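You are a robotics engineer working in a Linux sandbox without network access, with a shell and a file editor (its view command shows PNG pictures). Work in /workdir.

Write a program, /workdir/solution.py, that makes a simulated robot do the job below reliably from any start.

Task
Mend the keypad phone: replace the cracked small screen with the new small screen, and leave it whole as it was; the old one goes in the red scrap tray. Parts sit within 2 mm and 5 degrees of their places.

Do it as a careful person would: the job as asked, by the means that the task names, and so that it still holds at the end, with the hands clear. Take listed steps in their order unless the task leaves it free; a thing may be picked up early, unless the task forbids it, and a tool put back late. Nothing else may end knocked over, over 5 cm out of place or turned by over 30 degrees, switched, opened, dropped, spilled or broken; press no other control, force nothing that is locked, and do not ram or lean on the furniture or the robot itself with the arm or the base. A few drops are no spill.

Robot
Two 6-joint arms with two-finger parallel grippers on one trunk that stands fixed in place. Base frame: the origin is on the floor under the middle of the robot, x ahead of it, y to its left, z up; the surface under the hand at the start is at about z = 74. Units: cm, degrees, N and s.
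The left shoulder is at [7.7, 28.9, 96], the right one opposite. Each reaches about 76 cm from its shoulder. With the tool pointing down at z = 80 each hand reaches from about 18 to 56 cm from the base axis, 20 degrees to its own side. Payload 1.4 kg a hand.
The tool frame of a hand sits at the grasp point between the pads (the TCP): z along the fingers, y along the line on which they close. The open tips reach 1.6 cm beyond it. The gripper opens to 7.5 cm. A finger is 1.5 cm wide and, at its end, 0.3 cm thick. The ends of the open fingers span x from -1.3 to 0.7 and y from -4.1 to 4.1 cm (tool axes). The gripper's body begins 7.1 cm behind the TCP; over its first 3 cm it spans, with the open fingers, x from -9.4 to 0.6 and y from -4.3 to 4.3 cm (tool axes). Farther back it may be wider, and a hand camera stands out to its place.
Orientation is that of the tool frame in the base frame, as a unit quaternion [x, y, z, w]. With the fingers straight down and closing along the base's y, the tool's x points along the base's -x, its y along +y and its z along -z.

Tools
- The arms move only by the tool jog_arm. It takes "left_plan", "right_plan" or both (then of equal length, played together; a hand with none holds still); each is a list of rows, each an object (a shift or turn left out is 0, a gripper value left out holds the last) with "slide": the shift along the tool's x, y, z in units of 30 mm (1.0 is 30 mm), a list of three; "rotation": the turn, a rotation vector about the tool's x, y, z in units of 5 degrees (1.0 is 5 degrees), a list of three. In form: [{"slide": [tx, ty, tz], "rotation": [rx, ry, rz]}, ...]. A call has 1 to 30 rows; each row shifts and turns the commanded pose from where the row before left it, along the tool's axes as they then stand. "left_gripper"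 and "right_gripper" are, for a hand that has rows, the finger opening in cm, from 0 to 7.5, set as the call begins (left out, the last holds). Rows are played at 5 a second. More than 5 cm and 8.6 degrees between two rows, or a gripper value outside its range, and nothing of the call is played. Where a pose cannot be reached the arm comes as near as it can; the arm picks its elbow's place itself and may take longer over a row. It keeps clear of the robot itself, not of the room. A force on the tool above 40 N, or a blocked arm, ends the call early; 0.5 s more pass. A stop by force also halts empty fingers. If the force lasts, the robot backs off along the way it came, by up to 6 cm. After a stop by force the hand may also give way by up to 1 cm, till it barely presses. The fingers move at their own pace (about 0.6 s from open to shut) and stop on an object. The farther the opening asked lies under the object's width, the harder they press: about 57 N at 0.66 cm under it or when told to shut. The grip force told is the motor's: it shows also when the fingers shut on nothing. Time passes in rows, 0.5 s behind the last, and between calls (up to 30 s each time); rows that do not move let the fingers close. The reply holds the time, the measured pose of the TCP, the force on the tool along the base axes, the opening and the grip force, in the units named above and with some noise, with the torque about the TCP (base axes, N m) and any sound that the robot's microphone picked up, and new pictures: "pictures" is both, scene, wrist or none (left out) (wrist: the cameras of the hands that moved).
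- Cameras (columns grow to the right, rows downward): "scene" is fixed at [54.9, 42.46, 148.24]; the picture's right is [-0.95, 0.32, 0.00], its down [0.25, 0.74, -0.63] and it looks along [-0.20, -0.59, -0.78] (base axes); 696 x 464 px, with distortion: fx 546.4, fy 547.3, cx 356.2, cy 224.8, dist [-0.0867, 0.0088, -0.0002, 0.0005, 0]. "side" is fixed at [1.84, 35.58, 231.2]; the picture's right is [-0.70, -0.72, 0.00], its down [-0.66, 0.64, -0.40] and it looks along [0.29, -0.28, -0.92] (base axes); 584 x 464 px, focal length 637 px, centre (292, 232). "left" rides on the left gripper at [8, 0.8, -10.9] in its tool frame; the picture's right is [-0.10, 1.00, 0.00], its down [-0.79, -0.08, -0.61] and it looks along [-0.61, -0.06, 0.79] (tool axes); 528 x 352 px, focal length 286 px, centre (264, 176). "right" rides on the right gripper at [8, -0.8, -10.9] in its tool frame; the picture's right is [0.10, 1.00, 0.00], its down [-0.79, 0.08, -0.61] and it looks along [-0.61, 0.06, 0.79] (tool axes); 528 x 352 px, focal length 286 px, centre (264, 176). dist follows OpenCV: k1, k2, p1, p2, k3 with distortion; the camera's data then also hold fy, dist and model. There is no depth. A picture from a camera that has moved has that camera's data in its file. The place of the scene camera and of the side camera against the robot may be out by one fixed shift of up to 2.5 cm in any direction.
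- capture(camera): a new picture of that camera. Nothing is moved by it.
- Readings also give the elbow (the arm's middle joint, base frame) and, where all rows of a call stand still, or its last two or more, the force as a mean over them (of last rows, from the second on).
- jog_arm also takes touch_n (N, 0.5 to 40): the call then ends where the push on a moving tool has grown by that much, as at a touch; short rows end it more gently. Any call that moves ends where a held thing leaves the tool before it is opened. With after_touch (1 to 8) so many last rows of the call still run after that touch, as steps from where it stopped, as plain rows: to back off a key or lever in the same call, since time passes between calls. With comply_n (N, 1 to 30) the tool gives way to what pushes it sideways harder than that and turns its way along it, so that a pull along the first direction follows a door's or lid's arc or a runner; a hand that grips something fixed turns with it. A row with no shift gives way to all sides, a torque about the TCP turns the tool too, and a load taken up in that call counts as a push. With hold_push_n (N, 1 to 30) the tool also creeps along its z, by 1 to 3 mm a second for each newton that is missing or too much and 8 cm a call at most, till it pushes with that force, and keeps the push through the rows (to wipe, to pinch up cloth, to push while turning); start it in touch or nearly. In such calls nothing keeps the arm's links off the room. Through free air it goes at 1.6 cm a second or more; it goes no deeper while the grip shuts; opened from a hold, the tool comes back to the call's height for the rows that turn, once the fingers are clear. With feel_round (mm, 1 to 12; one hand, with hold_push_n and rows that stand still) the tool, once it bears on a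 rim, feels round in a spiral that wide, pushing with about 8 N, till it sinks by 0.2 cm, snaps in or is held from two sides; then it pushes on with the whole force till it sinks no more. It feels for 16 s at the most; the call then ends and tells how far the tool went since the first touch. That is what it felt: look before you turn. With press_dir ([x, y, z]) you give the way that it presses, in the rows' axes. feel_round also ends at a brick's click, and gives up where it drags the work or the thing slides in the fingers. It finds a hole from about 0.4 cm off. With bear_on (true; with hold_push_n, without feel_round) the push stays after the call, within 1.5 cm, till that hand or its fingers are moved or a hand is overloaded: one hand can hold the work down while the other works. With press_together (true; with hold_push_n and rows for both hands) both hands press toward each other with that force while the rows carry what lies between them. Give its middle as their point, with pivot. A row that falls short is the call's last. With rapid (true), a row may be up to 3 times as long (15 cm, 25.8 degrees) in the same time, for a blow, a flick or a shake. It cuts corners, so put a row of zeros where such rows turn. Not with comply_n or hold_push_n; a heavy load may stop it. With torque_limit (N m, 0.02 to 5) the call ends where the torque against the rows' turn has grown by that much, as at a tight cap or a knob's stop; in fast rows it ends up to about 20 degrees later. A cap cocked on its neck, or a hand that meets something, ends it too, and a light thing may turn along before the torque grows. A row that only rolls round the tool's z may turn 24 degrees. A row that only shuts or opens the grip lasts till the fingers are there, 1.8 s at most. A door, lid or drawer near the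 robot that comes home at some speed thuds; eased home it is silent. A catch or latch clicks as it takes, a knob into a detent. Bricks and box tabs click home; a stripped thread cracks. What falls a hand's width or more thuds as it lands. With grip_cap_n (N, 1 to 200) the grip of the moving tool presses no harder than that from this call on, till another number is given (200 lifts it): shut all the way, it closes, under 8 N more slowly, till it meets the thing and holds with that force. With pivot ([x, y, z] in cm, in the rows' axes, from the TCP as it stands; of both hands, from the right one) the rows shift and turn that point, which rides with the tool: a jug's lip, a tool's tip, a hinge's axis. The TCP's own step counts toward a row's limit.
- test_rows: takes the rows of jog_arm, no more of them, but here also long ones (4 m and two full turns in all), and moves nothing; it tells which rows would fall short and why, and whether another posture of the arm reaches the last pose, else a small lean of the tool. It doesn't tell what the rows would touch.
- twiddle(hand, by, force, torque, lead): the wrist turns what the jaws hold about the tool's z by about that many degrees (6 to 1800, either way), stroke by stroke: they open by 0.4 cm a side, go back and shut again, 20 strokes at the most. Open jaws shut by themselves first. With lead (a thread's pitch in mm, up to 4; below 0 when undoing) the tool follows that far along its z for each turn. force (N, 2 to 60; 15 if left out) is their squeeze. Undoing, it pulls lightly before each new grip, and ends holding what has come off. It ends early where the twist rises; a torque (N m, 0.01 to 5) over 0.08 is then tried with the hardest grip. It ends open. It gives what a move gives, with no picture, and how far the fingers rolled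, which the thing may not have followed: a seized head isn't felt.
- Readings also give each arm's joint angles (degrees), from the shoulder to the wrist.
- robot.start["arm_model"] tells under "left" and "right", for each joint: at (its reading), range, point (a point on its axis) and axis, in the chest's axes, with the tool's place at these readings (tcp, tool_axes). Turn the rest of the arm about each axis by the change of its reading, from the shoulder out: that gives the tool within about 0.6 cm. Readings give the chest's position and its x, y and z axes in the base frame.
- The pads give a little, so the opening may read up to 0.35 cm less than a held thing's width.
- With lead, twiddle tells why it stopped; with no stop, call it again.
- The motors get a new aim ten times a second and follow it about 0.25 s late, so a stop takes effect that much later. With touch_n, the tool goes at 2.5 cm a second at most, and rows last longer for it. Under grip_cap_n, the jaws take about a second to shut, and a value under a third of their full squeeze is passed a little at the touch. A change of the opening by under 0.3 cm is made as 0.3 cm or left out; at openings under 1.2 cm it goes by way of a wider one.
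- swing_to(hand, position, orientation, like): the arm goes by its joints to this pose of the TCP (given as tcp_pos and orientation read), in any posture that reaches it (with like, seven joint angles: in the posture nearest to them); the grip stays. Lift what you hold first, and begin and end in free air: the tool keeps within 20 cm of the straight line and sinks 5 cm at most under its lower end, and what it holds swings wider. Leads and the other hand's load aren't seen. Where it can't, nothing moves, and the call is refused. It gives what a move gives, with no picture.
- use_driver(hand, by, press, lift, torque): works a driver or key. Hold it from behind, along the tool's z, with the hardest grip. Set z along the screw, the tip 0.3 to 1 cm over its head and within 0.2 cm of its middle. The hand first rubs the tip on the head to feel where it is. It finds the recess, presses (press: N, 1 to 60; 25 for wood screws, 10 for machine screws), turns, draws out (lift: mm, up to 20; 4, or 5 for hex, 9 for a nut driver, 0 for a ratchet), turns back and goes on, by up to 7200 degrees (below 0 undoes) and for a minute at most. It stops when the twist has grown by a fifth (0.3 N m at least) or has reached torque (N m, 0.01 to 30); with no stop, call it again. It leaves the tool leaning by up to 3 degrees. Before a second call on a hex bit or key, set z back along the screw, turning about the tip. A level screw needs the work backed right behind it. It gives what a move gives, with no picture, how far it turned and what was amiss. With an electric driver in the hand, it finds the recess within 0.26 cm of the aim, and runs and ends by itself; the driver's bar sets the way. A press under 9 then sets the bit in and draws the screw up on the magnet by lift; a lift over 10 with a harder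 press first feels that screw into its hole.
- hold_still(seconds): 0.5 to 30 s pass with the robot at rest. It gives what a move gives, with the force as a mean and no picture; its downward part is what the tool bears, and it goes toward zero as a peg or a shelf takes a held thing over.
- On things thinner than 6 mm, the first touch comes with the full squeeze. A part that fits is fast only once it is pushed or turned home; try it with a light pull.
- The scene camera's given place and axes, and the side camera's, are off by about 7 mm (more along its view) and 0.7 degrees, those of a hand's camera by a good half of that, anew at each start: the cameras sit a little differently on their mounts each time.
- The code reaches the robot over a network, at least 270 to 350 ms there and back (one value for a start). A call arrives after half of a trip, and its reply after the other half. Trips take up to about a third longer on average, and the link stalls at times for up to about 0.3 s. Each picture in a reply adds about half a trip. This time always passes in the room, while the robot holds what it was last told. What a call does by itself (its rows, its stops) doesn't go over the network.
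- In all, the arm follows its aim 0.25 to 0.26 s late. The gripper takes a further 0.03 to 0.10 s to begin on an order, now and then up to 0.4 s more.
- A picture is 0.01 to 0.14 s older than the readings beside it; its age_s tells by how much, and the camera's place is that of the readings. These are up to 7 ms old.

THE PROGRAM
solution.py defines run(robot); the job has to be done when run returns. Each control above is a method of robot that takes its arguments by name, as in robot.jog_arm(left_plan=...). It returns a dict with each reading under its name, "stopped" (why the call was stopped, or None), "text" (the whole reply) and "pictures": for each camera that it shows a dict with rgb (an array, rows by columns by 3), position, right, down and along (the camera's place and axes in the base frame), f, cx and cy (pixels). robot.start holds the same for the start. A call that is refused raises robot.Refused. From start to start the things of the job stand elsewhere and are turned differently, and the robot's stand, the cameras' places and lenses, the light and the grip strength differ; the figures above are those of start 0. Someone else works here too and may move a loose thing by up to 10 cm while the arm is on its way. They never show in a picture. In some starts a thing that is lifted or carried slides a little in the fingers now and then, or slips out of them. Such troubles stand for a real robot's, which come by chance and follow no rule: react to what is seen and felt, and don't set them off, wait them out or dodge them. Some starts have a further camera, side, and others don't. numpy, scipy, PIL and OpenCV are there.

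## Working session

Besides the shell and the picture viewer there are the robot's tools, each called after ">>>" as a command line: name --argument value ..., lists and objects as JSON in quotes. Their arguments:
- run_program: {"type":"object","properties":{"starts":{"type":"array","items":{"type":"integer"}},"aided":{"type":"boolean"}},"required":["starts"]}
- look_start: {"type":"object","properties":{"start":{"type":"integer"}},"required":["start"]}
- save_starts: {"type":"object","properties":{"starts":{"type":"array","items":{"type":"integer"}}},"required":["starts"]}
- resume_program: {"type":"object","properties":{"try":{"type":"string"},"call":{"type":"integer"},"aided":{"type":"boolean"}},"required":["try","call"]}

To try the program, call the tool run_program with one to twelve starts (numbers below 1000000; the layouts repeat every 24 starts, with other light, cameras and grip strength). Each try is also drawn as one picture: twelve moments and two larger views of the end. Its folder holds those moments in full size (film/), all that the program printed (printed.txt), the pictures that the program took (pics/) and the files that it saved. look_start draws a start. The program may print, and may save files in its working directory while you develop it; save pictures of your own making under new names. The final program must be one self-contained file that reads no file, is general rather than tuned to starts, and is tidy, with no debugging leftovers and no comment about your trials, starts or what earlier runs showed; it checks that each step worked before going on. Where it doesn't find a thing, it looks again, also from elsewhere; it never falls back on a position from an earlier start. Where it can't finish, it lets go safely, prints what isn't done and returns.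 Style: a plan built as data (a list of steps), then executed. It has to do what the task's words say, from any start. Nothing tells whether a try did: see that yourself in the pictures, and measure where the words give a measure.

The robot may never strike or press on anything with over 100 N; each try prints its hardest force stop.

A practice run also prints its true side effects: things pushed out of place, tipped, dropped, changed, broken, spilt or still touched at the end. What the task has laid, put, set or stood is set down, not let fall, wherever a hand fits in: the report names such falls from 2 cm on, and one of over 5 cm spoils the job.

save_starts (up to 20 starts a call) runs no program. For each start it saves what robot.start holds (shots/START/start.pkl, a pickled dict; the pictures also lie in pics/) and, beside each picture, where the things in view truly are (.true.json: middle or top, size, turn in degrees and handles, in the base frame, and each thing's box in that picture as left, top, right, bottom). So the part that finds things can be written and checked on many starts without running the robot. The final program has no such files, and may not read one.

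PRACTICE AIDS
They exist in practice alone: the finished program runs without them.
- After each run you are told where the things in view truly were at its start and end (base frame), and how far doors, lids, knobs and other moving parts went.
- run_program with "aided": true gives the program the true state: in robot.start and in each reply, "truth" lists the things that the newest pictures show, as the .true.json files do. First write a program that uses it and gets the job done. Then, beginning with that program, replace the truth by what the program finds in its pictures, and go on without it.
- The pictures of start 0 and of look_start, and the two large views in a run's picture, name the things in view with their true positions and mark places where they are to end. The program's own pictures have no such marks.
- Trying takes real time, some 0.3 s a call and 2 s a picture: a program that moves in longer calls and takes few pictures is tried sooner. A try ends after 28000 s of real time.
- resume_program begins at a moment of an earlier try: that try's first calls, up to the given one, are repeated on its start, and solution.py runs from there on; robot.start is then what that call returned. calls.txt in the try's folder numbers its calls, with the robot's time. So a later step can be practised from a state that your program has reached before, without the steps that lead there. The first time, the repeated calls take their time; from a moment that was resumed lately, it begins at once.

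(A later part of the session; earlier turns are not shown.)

>>> run_program --starts '[281,282,283,284,285,286,287,288,289,290,291,292]'

```text
start 281: the program ran to its end; ended at 292 s after 195 calls; force stops 0; side effects: none; picture: runs/057_start281/film.png
truly, at the start (base frame, cm): new small screen middle [46.9, 26.3, 75.3], turned -124.0 degrees; steel carrier middle [51.0, 9.0, 76.9], turned -90.0 degrees; keypad middle [48.4, 9.0, 77.4], turned -90.0 degrees; keypad phone body middle [51.0, 9.0, 76.3], turned -90.0 degrees; blue phone cover middle [51.0, 9.0, 77.0], turned -90.0 degrees; cracked small screen middle [53.6, 9.0, 76.8], turned -90.0 degrees; red scrap tray top [46.9, -6.9, 74.4], turned -67.0 degrees; red scrap tray middle [46.9, -6.9, 74.5], turned -67.0 degrees; blue parts tray middle [46.9, 26.3, 74.5], turned -124.0 degrees; phone clamp middle [51.0, 9.0, 75.2], turned -90.0 degrees
truly, at the end (base frame, cm): new small screen middle [53.6, 9.0, 76.8], turned -90.0 degrees; steel carrier middle [51.0, 9.0, 76.9], turned -90.0 degrees; keypad middle [48.4, 9.0, 77.4], turned -90.0 degrees; keypad phone body middle [51.0, 9.0, 76.3], turned -90.0 degrees; blue phone cover middle [51.0, 9.0, 77.0], turned -90.0 degrees; cracked small screen middle [47.0, -7.0, 74.6], turned -136.0 degrees; red scrap tray top [46.9, -6.9, 74.4], turned -67.0 degrees; blue parts tray middle [46.9, 26.3, 74.5], turned -124.0 degrees; red scrap tray middle [46.9, -6.9, 74.5], turned -67.0 degrees; phone clamp middle [51.0, 9.0, 75.2], turned -90.0 degrees
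The phone is mended.

start 282: the program ran to its end; ended at 315 s after 222 calls; force stops 0; side effects: none; picture: runs/057_start282/film.png
truly, at the start (base frame, cm): new small screen middle [47.8, 19.2, 75.3], turned -91.0 degrees; steel carrier middle [51.0, -6.0, 76.9], turned -90.0 degrees; keypad middle [48.4, -6.0, 77.4], turned -90.0 degrees; keypad phone body middle [51.0, -6.0, 76.3], turned -90.0 degrees; blue phone cover middle [51.0, -6.0, 77.0], turned -90.0 degrees; cracked small screen middle [53.6, -6.0, 76.8], turned -90.0 degrees; red scrap tray top [46.3, -24.1, 74.4], turned -92.0 degrees; red scrap tray middle [46.3, -24.1, 74.5], turned -92.0 degrees; blue parts tray middle [47.8, 19.2, 74.5], turned -91.0 degrees; phone clamp middle [51.0, -6.0, 75.2], turned -90.0 degrees; keypad phone leaflet middle [75.8, -12.5, 87.3], turned -104.0 degrees
truly, at the end (base frame, cm): new small screen middle [53.6, -6.0, 76.8], turned -90.0 degrees; steel carrier middle [51.0, -6.0, 76.9], turned -90.0 degrees; keypad middle [48.4, -6.0, 77.4], turned -90.0 degrees; keypad phone body middle [51.0, -6.0, 76.3], turned -90.0 degrees; blue phone cover middle [51.0, -6.0, 77.0], turned -90.0 degrees; cracked small screen middle [46.4, -24.2, 74.6], turned -82.0 degrees; red scrap tray top [46.3, -24.1, 74.4], turned -92.0 degrees; red scrap tray middle [46.3, -24.1, 74.5], turned -92.0 degrees; blue parts tray middle [47.8, 19.2, 74.5], turned -91.0 degrees; phone clamp middle [51.0, -6.0, 75.2], turned -90.0 degrees
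The phone is mended.

start 283: the program ran to its end; ended at 351 s after 229 calls; force stops 0; side effects: none; picture: runs/057_start283/film.png
truly, at the start (base frame, cm): new small screen middle [44.9, 39.1, 75.3], turned -118.0 degrees; steel carrier middle [51.0, 14.0, 76.9], turned -90.0 degrees; keypad middle [48.4, 14.0, 77.4], turned -90.0 degrees; keypad phone body middle [51.0, 14.0, 76.3], turned -90.0 degrees; blue phone cover middle [51.0, 14.0, 77.0], turned -90.0 degrees; cracked small screen middle [53.6, 14.0, 76.8], turned -90.0 degrees; red scrap tray top [54.5, -3.9, 74.4], turned -82.0 degrees; blue parts tray middle [44.9, 39.1, 74.5], turned -118.0 degrees; phone clamp middle [51.0, 14.0, 75.2], turned -90.0 degrees; red scrap tray middle [54.5, -3.9, 74.5], turned -82.0 degrees
truly, at the end (base frame, cm): new small screen middle [53.6, 14.0, 76.8], turned -90.0 degrees; steel carrier middle [51.0, 14.0, 76.9], turned -90.0 degrees; keypad middle [48.4, 14.0, 77.4], turned -90.0 degrees; keypad phone body middle [51.0, 14.0, 76.3], turned -90.0 degrees; blue phone cover middle [51.0, 14.0, 77.0], turned -90.0 degrees; cracked small screen middle [53.3, -4.2, 74.6], turned -65.0 degrees; red scrap tray top [54.5, -3.9, 74.4], turned -82.0 degrees; blue parts tray middle [44.9, 39.1, 74.5], turned -118.0 degrees; phone clamp middle [51.0, 14.0, 75.2], turned -90.0 degrees; red scrap tray middle [54.5, -3.9, 74.5], turned -82.0 degrees
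The phone is mended.

start 284: the program ran to its end; ended at 346 s after 228 calls; force stops 0; side effects: none; picture: runs/057_start284/film.png
truly, at the start (base frame, cm): new small screen middle [43.9, 15.8, 75.3], turned -73.0 degrees; steel carrier middle [51.0, -6.0, 76.9], turned -90.0 degrees; keypad middle [48.4, -6.0, 77.4], turned -90.0 degrees; keypad phone body middle [51.0, -6.0, 76.3], turned -90.0 degrees; blue phone cover middle [51.0, -6.0, 77.0], turned -90.0 degrees; cracked small screen middle [53.6, -6.0, 76.8], turned -90.0 degrees; red scrap tray top [48.6, -31.1, 74.4], turned -62.0 degrees; red scrap tray middle [48.6, -31.1, 74.5], turned -62.0 degrees; blue parts tray middle [43.9, 15.8, 74.5], turned -73.0 degrees; phone clamp middle [51.0, -6.0, 75.2], turned -90.0 degrees
truly, at the end (base frame, cm): new small screen middle [53.6, -6.0, 76.8], turned -90.0 degrees; steel carrier middle [51.0, -6.0, 76.9], turned -90.0 degrees; keypad middle [48.4, -6.0, 77.4], turned -90.0 degrees; keypad phone body middle [51.0, -6.0, 76.3], turned -90.0 degrees; blue phone cover middle [51.0, -6.0, 77.0], turned -90.0 degrees; cracked small screen middle [48.6, -31.1, 74.6], turned -90.0 degrees; red scrap tray top [48.6, -31.1, 74.4], turned -62.0 degrees; blue parts tray middle [43.9, 15.8, 74.5], turned -73.0 degrees; red scrap tray middle [48.6, -31.1, 74.5], turned -62.0 degrees; phone clamp middle [51.0, -6.0, 75.2], turned -90.0 degrees
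The phone is mended.

start 285: the program ran to its end; ended at 326 s after 211 calls; force stops 0; side effects: none; picture: runs/057_start285/film.png
truly, at the start (base frame, cm): new small screen middle [47.5, 23.8, 75.3], turned -72.0 degrees; steel carrier middle [51.0, 4.0, 76.9], turned -90.0 degrees; keypad middle [48.4, 4.0, 77.4], turned -90.0 degrees; keypad phone body middle [51.0, 4.0, 76.3], turned -90.0 degrees; blue phone cover middle [51.0, 4.0, 77.0], turned -90.0 degrees; cracked small screen middle [53.6, 4.0, 76.8], turned -90.0 degrees; red scrap tray top [51.9, -21.3, 74.4], turned -76.0 degrees; phone clamp middle [51.0, 4.0, 75.2], turned -90.0 degrees; blue parts tray middle [47.5, 23.8, 74.5], turned -72.0 degrees; red scrap tray middle [51.9, -21.3, 74.5], turned -76.0 degrees
truly, at the end (base frame, cm): new small screen middle [53.6, 4.0, 76.8], turned -90.0 degrees; steel carrier middle [51.0, 4.0, 76.9], turned -90.0 degrees; keypad middle [48.4, 4.0, 77.4], turned -90.0 degrees; keypad phone body middle [51.0, 4.0, 76.3], turned -90.0 degrees; blue phone cover middle [51.0, 4.0, 77.0], turned -90.0 degrees; cracked small screen middle [51.8, -21.3, 74.6], turned -79.0 degrees; red scrap tray top [51.9, -21.3, 74.4], turned -76.0 degrees; blue parts tray middle [47.5, 23.8, 74.5], turned -72.0 degrees; red scrap tray middle [51.9, -21.3, 74.5], turned -76.0 degrees; phone clamp middle [51.0, 4.0, 75.2], turned -90.0 degrees
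The phone is mended.

start 286: the program ran to its end; ended at 317 s after 213 calls; force stops 0; side effects: none; picture: runs/057_start286/film.png
truly, at the start (base frame, cm): new small screen middle [50.6, 20.0, 75.3], turned -123.0 degrees; steel carrier middle [51.0, -6.0, 76.9], turned -90.0 degrees; keypad middle [48.4, -6.0, 77.4], turned -90.0 degrees; keypad phone body middle [51.0, -6.0, 76.3], turned -90.0 degrees; blue phone cover middle [51.0, -6.0, 77.0], turned -90.0 degrees; cracked small screen middle [53.6, -6.0, 76.8], turned -90.0 degrees; red scrap tray top [52.0, -25.3, 74.4], turned -91.0 degrees; phone clamp middle [51.0, -6.0, 75.2], turned -90.0 degrees; red scrap tray middle [52.0, -25.3, 74.5], turned -91.0 degrees; blue parts tray middle [50.6, 20.0, 74.5], turned -123.0 degrees
truly, at the end (base frame, cm): new small screen middle [53.6, -6.0, 76.8], turned -90.0 degrees; steel carrier middle [51.0, -6.0, 76.9], turned -90.0 degrees; keypad middle [48.4, -6.0, 77.4], turned -90.0 degrees; keypad phone body middle [51.0, -6.0, 76.3], turned -90.0 degrees; blue phone cover middle [51.0, -6.0, 77.0], turned -90.0 degrees; cracked small screen middle [52.3, -25.4, 74.6], turned -85.0 degrees; red scrap tray top [52.0, -25.3, 74.4], turned -91.0 degrees; red scrap tray middle [52.0, -25.3, 74.5], turned -91.0 degrees; blue parts tray middle [50.6, 20.0, 74.5], turned -123.0 degrees; phone clamp middle [51.0, -6.0, 75.2], turned -90.0 degrees
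The phone is mended.

start 287: the program ran to its end; ended at 430 s after 270 calls; force stops 0; side effects: none; picture: runs/057_start287/film.png
truly, at the start (base frame, cm): new small screen middle [48.8, 19.7, 75.3], turned -64.0 degrees; steel carrier middle [51.0, 4.0, 76.9], turned -90.0 degrees; keypad middle [48.4, 4.0, 77.4], turned -90.0 degrees; keypad phone body middle [51.0, 4.0, 76.3], turned -90.0 degrees; blue phone cover middle [51.0, 4.0, 77.0], turned -90.0 degrees; cracked small screen middle [53.6, 4.0, 76.8], turned -90.0 degrees; red scrap tray top [48.9, -16.8, 74.4], turned -118.0 degrees; blue parts tray middle [48.8, 19.7, 74.5], turned -64.0 degrees; phone clamp middle [51.0, 4.0, 75.2], turned -90.0 degrees; red scrap tray middle [48.9, -16.8, 74.5], turned -118.0 degrees
truly, at the end (base frame, cm): new small screen middle [53.6, 4.0, 76.8], turned -90.0 degrees; steel carrier middle [51.0, 4.0, 76.9], turned -90.0 degrees; keypad middle [48.5, 4.0, 77.4], turned -90.0 degrees; keypad phone body middle [51.0, 4.0, 76.3], turned -90.0 degrees; blue phone cover middle [51.0, 4.0, 77.0], turned -90.0 degrees; cracked small screen middle [48.8, -17.0, 74.6], turned -76.0 degrees; red scrap tray top [48.9, -16.8, 74.4], turned -118.0 degrees; blue parts tray middle [48.8, 19.7, 74.5], turned -64.0 degrees; red scrap tray middle [48.9, -16.8, 74.5], turned -118.0 degrees; phone clamp middle [51.0, 4.0, 75.2], turned -90.0 degrees
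take the carrier off with the keypad on it: the left hand was stopped: stopped in row 4 (left hand): the held thing left the tool; the commanded pose is now the measured one
The phone is mended.

start 288: the program ran to its end; ended at 308 s after 195 calls; force stops 0; side effects: none; picture: runs/057_start288/film.png
truly, at the start (base frame, cm): new small screen middle [45.9, 14.4, 75.3], turned -119.0 degrees; keypad middle [48.4, -6.0, 77.4], turned -90.0 degrees; keypad phone body middle [51.0, -6.0, 76.3], turned -90.0 degrees; blue phone cover middle [51.0, -6.0, 77.0], turned -90.0 degrees; cracked small screen middle [53.6, -6.0, 76.8], turned -90.0 degrees; red scrap tray top [51.7, -27.1, 74.4], turned -114.0 degrees; red scrap tray middle [51.7, -27.1, 74.5], turned -114.0 degrees; phone clamp middle [51.0, -6.0, 75.2], turned -90.0 degrees; blue parts tray middle [45.9, 14.4, 74.5], turned -119.0 degrees
truly, at the end (base frame, cm): new small screen middle [53.6, -6.0, 76.8], turned -90.0 degrees; steel carrier middle [51.0, -6.0, 76.9], turned -90.0 degrees; keypad middle [48.4, -6.0, 77.4], turned -90.0 degrees; keypad phone body middle [51.0, -6.0, 76.3], turned -90.0 degrees; blue phone cover middle [51.0, -6.0, 77.0], turned -90.0 degrees; cracked small screen middle [51.8, -27.2, 74.6], turned -85.0 degrees; red scrap tray top [51.7, -27.1, 74.4], turned -114.0 degrees; blue parts tray middle [45.9, 14.4, 74.5], turned -119.0 degrees; red scrap tray middle [51.7, -27.1, 74.5], turned -114.0 degrees; phone clamp middle [51.0, -6.0, 75.2], turned -90.0 degrees
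The phone is mended.

start 289: the program ran to its end; ended at 356 s after 259 calls; force stops 0; side effects: none; picture: runs/057_start289/film.png
truly, at the start (base frame, cm): new small screen middle [45.0, 26.5, 75.3], turned -54.0 degrees; steel carrier middle [51.0, 4.0, 76.9], turned -90.0 degrees; keypad middle [48.4, 4.0, 77.4], turned -90.0 degrees; keypad phone body middle [51.0, 4.0, 76.3], turned -90.0 degrees; blue phone cover middle [51.0, 4.0, 77.0], turned -90.0 degrees; cracked small screen middle [53.6, 4.0, 76.8], turned -90.0 degrees; red scrap tray top [49.3, -20.8, 74.4], turned -79.0 degrees; blue parts tray middle [45.0, 26.5, 74.5], turned -54.0 degrees; red scrap tray middle [49.3, -20.8, 74.5], turned -79.0 degrees; phone clamp middle [51.0, 4.0, 75.2], turned -90.0 degrees
truly, at the end (base frame, cm): new small screen middle [53.6, 4.0, 76.8], turned -90.0 degrees; steel carrier middle [51.0, 4.0, 76.9], turned -90.0 degrees; keypad middle [48.4, 4.0, 77.4], turned -90.0 degrees; keypad phone body middle [51.0, 4.0, 76.3], turned -90.0 degrees; blue phone cover middle [51.0, 4.0, 77.0], turned -90.0 degrees; cracked small screen middle [49.6, -21.0, 74.6], turned -78.0 degrees; red scrap tray top [49.4, -20.8, 74.4], turned -79.0 degrees; blue parts tray middle [45.0, 26.5, 74.5], turned -54.0 degrees; red scrap tray middle [49.4, -20.8, 74.5], turned -79.0 degrees; phone clamp middle [51.0, 4.0, 75.2], turned -90.0 degrees
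The phone is mended.

start 290: the program ran to its end; ended at 305 s after 205 calls; force stops 0; side effects: none; picture: runs/057_start290/film.png
truly, at the start (base frame, cm): new small screen middle [48.9, 16.2, 75.3], turned -94.0 degrees; steel carrier middle [51.0, -6.0, 76.9], turned -90.0 degrees; keypad middle [48.4, -6.0, 77.4], turned -90.0 degrees; keypad phone body middle [51.0, -6.0, 76.3], turned -90.0 degrees; blue phone cover middle [51.0, -6.0, 77.0], turned -90.0 degrees; cracked small screen middle [53.6, -6.0, 76.8], turned -90.0 degrees; red scrap tray top [50.2, -19.8, 74.4], turned -78.0 degrees; red scrap tray middle [50.2, -19.8, 74.5], turned -78.0 degrees; phone clamp middle [51.0, -6.0, 75.2], turned -90.0 degrees; blue parts tray middle [48.9, 16.2, 74.5], turned -94.0 degrees
truly, at the end (base frame, cm): new small screen middle [53.6, -6.0, 76.8], turned -90.0 degrees; steel carrier middle [51.0, -6.0, 76.9], turned -90.0 degrees; keypad middle [48.4, -6.0, 77.4], turned -90.0 degrees; keypad phone body middle [51.0, -6.0, 76.3], turned -90.0 degrees; blue phone cover middle [51.0, -6.0, 77.0], turned -90.0 degrees; cracked small screen middle [50.4, -19.9, 74.6], turned -76.0 degrees; red scrap tray top [50.2, -19.8, 74.4], turned -78.0 degrees; red scrap tray middle [50.2, -19.8, 74.5], turned -78.0 degrees; blue parts tray middle [48.9, 16.2, 74.5], turned -94.0 degrees; phone clamp middle [51.0, -6.0, 75.2], turned -90.0 degrees
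The phone is mended.

start 291: the program ran to its end; ended at 299 s after 197 calls; force stops 0; side effects: none; picture: runs/057_start291/film.png
truly, at the start (base frame, cm): new small screen middle [50.0, 12.0, 75.3], turned -100.0 degrees; steel carrier middle [51.0, -6.0, 76.9], turned -90.0 degrees; keypad middle [48.4, -6.0, 77.4], turned -90.0 degrees; keypad phone body middle [51.0, -6.0, 76.3], turned -90.0 degrees; blue phone cover middle [51.0, -6.0, 77.0], turned -90.0 degrees; cracked small screen middle [53.6, -6.0, 76.8], turned -90.0 degrees; red scrap tray top [55.5, -26.9, 74.4], turned -91.0 degrees; phone clamp middle [51.0, -6.0, 75.2], turned -90.0 degrees; blue parts tray middle [50.0, 12.0, 74.5], turned -100.0 degrees; red scrap tray middle [55.5, -26.9, 74.5], turned -91.0 degrees
truly, at the end (base frame, cm): new small screen middle [53.6, -6.0, 76.8], turned -90.0 degrees; steel carrier middle [51.0, -6.0, 76.9], turned -90.0 degrees; keypad middle [48.4, -6.0, 77.4], turned -90.0 degrees; keypad phone body middle [51.0, -6.0, 76.3], turned -90.0 degrees; blue phone cover middle [51.0, -6.0, 77.0], turned -90.0 degrees; cracked small screen middle [55.7, -27.1, 74.6], turned -88.0 degrees; red scrap tray top [55.5, -26.9, 74.4], turned -91.0 degrees; red scrap tray middle [55.5, -26.9, 74.5], turned -91.0 degrees; blue parts tray middle [50.0, 12.0, 74.5], turned -100.0 degrees; phone clamp middle [51.0, -6.0, 75.2], turned -90.0 degrees
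The phone is mended.

start 292: the program ran to its end; ended at 327 s after 209 calls; force stops 0; side effects: none; picture: runs/057_start292/film.png
truly, at the start (base frame, cm): new small screen middle [46.1, 28.3, 75.3], turned -105.0 degrees; steel carrier middle [51.0, 9.0, 76.9], turned -90.0 degrees; keypad middle [48.4, 9.0, 77.4], turned -90.0 degrees; keypad phone body middle [51.0, 9.0, 76.3], turned -90.0 degrees; blue phone cover middle [51.0, 9.0, 77.0], turned -90.0 degrees; cracked small screen middle [53.6, 9.0, 76.8], turned -90.0 degrees; red scrap tray top [52.9, -7.7, 74.4], turned -94.0 degrees; blue parts tray middle [46.1, 28.3, 74.5], turned -105.0 degrees; red scrap tray middle [52.9, -7.7, 74.5], turned -94.0 degrees; phone clamp middle [51.0, 9.0, 75.2], turned -90.0 degrees
truly, at the end (base frame, cm): new small screen middle [53.6, 9.1, 76.8], turned -90.0 degrees; steel carrier middle [51.0, 9.0, 76.9], turned -90.0 degrees; keypad middle [48.4, 9.0, 77.4], turned -90.0 degrees; keypad phone body middle [51.0, 9.0, 76.3], turned -90.0 degrees; blue phone cover middle [51.0, 9.0, 77.0], turned -90.0 degrees; cracked small screen middle [53.0, -7.7, 74.6], turned -65.0 degrees; red scrap tray top [52.9, -7.7, 74.4], turned -94.0 degrees; blue parts tray middle [46.1, 28.3, 74.5], turned -105.0 degrees; phone clamp middle [51.0, 9.0, 75.2], turned -90.0 degrees; red scrap tray middle [52.9, -7.7, 74.5], turned -94.0 degrees
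The phone is mended.
```

View /workdir/runs/057_start287/film.png

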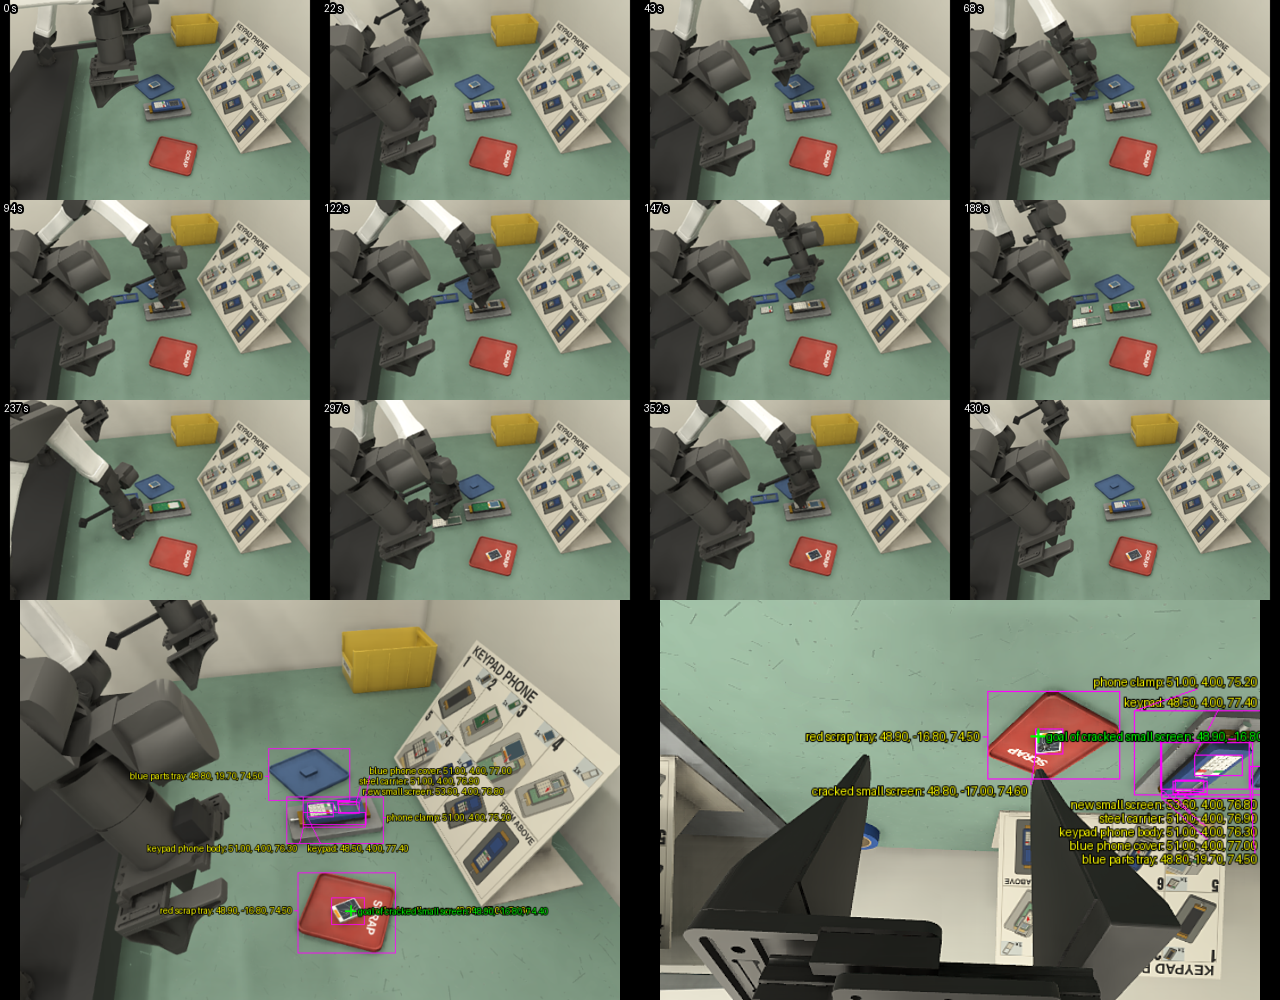

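```bash
cd /workdir; md5sum solution.py runs/057_start287/solution.py; grep -nE "truth|open\(|pickle|imwrite" solution.py | wc -l; grep -niE "#.*(start [0-9]|trial|earlier run|debug)" solution.py | wc -l; grep -il "thud" runs/057_*/* 2>/dev/null | wc -l
```

```text
356d8fbbbb60525b8153c8328a93a596  solution.py
356d8fbbbb60525b8153c8328a93a596  runs/057_start287/solution.py
0
0
1
```

```bash
cd /workdir; grep -il "thud" runs/057_*/* 2>/dev/null; grep -i "thud" runs/057_*/*.txt | cut -c1-200
```

```text
runs/057_start289/film.png
```

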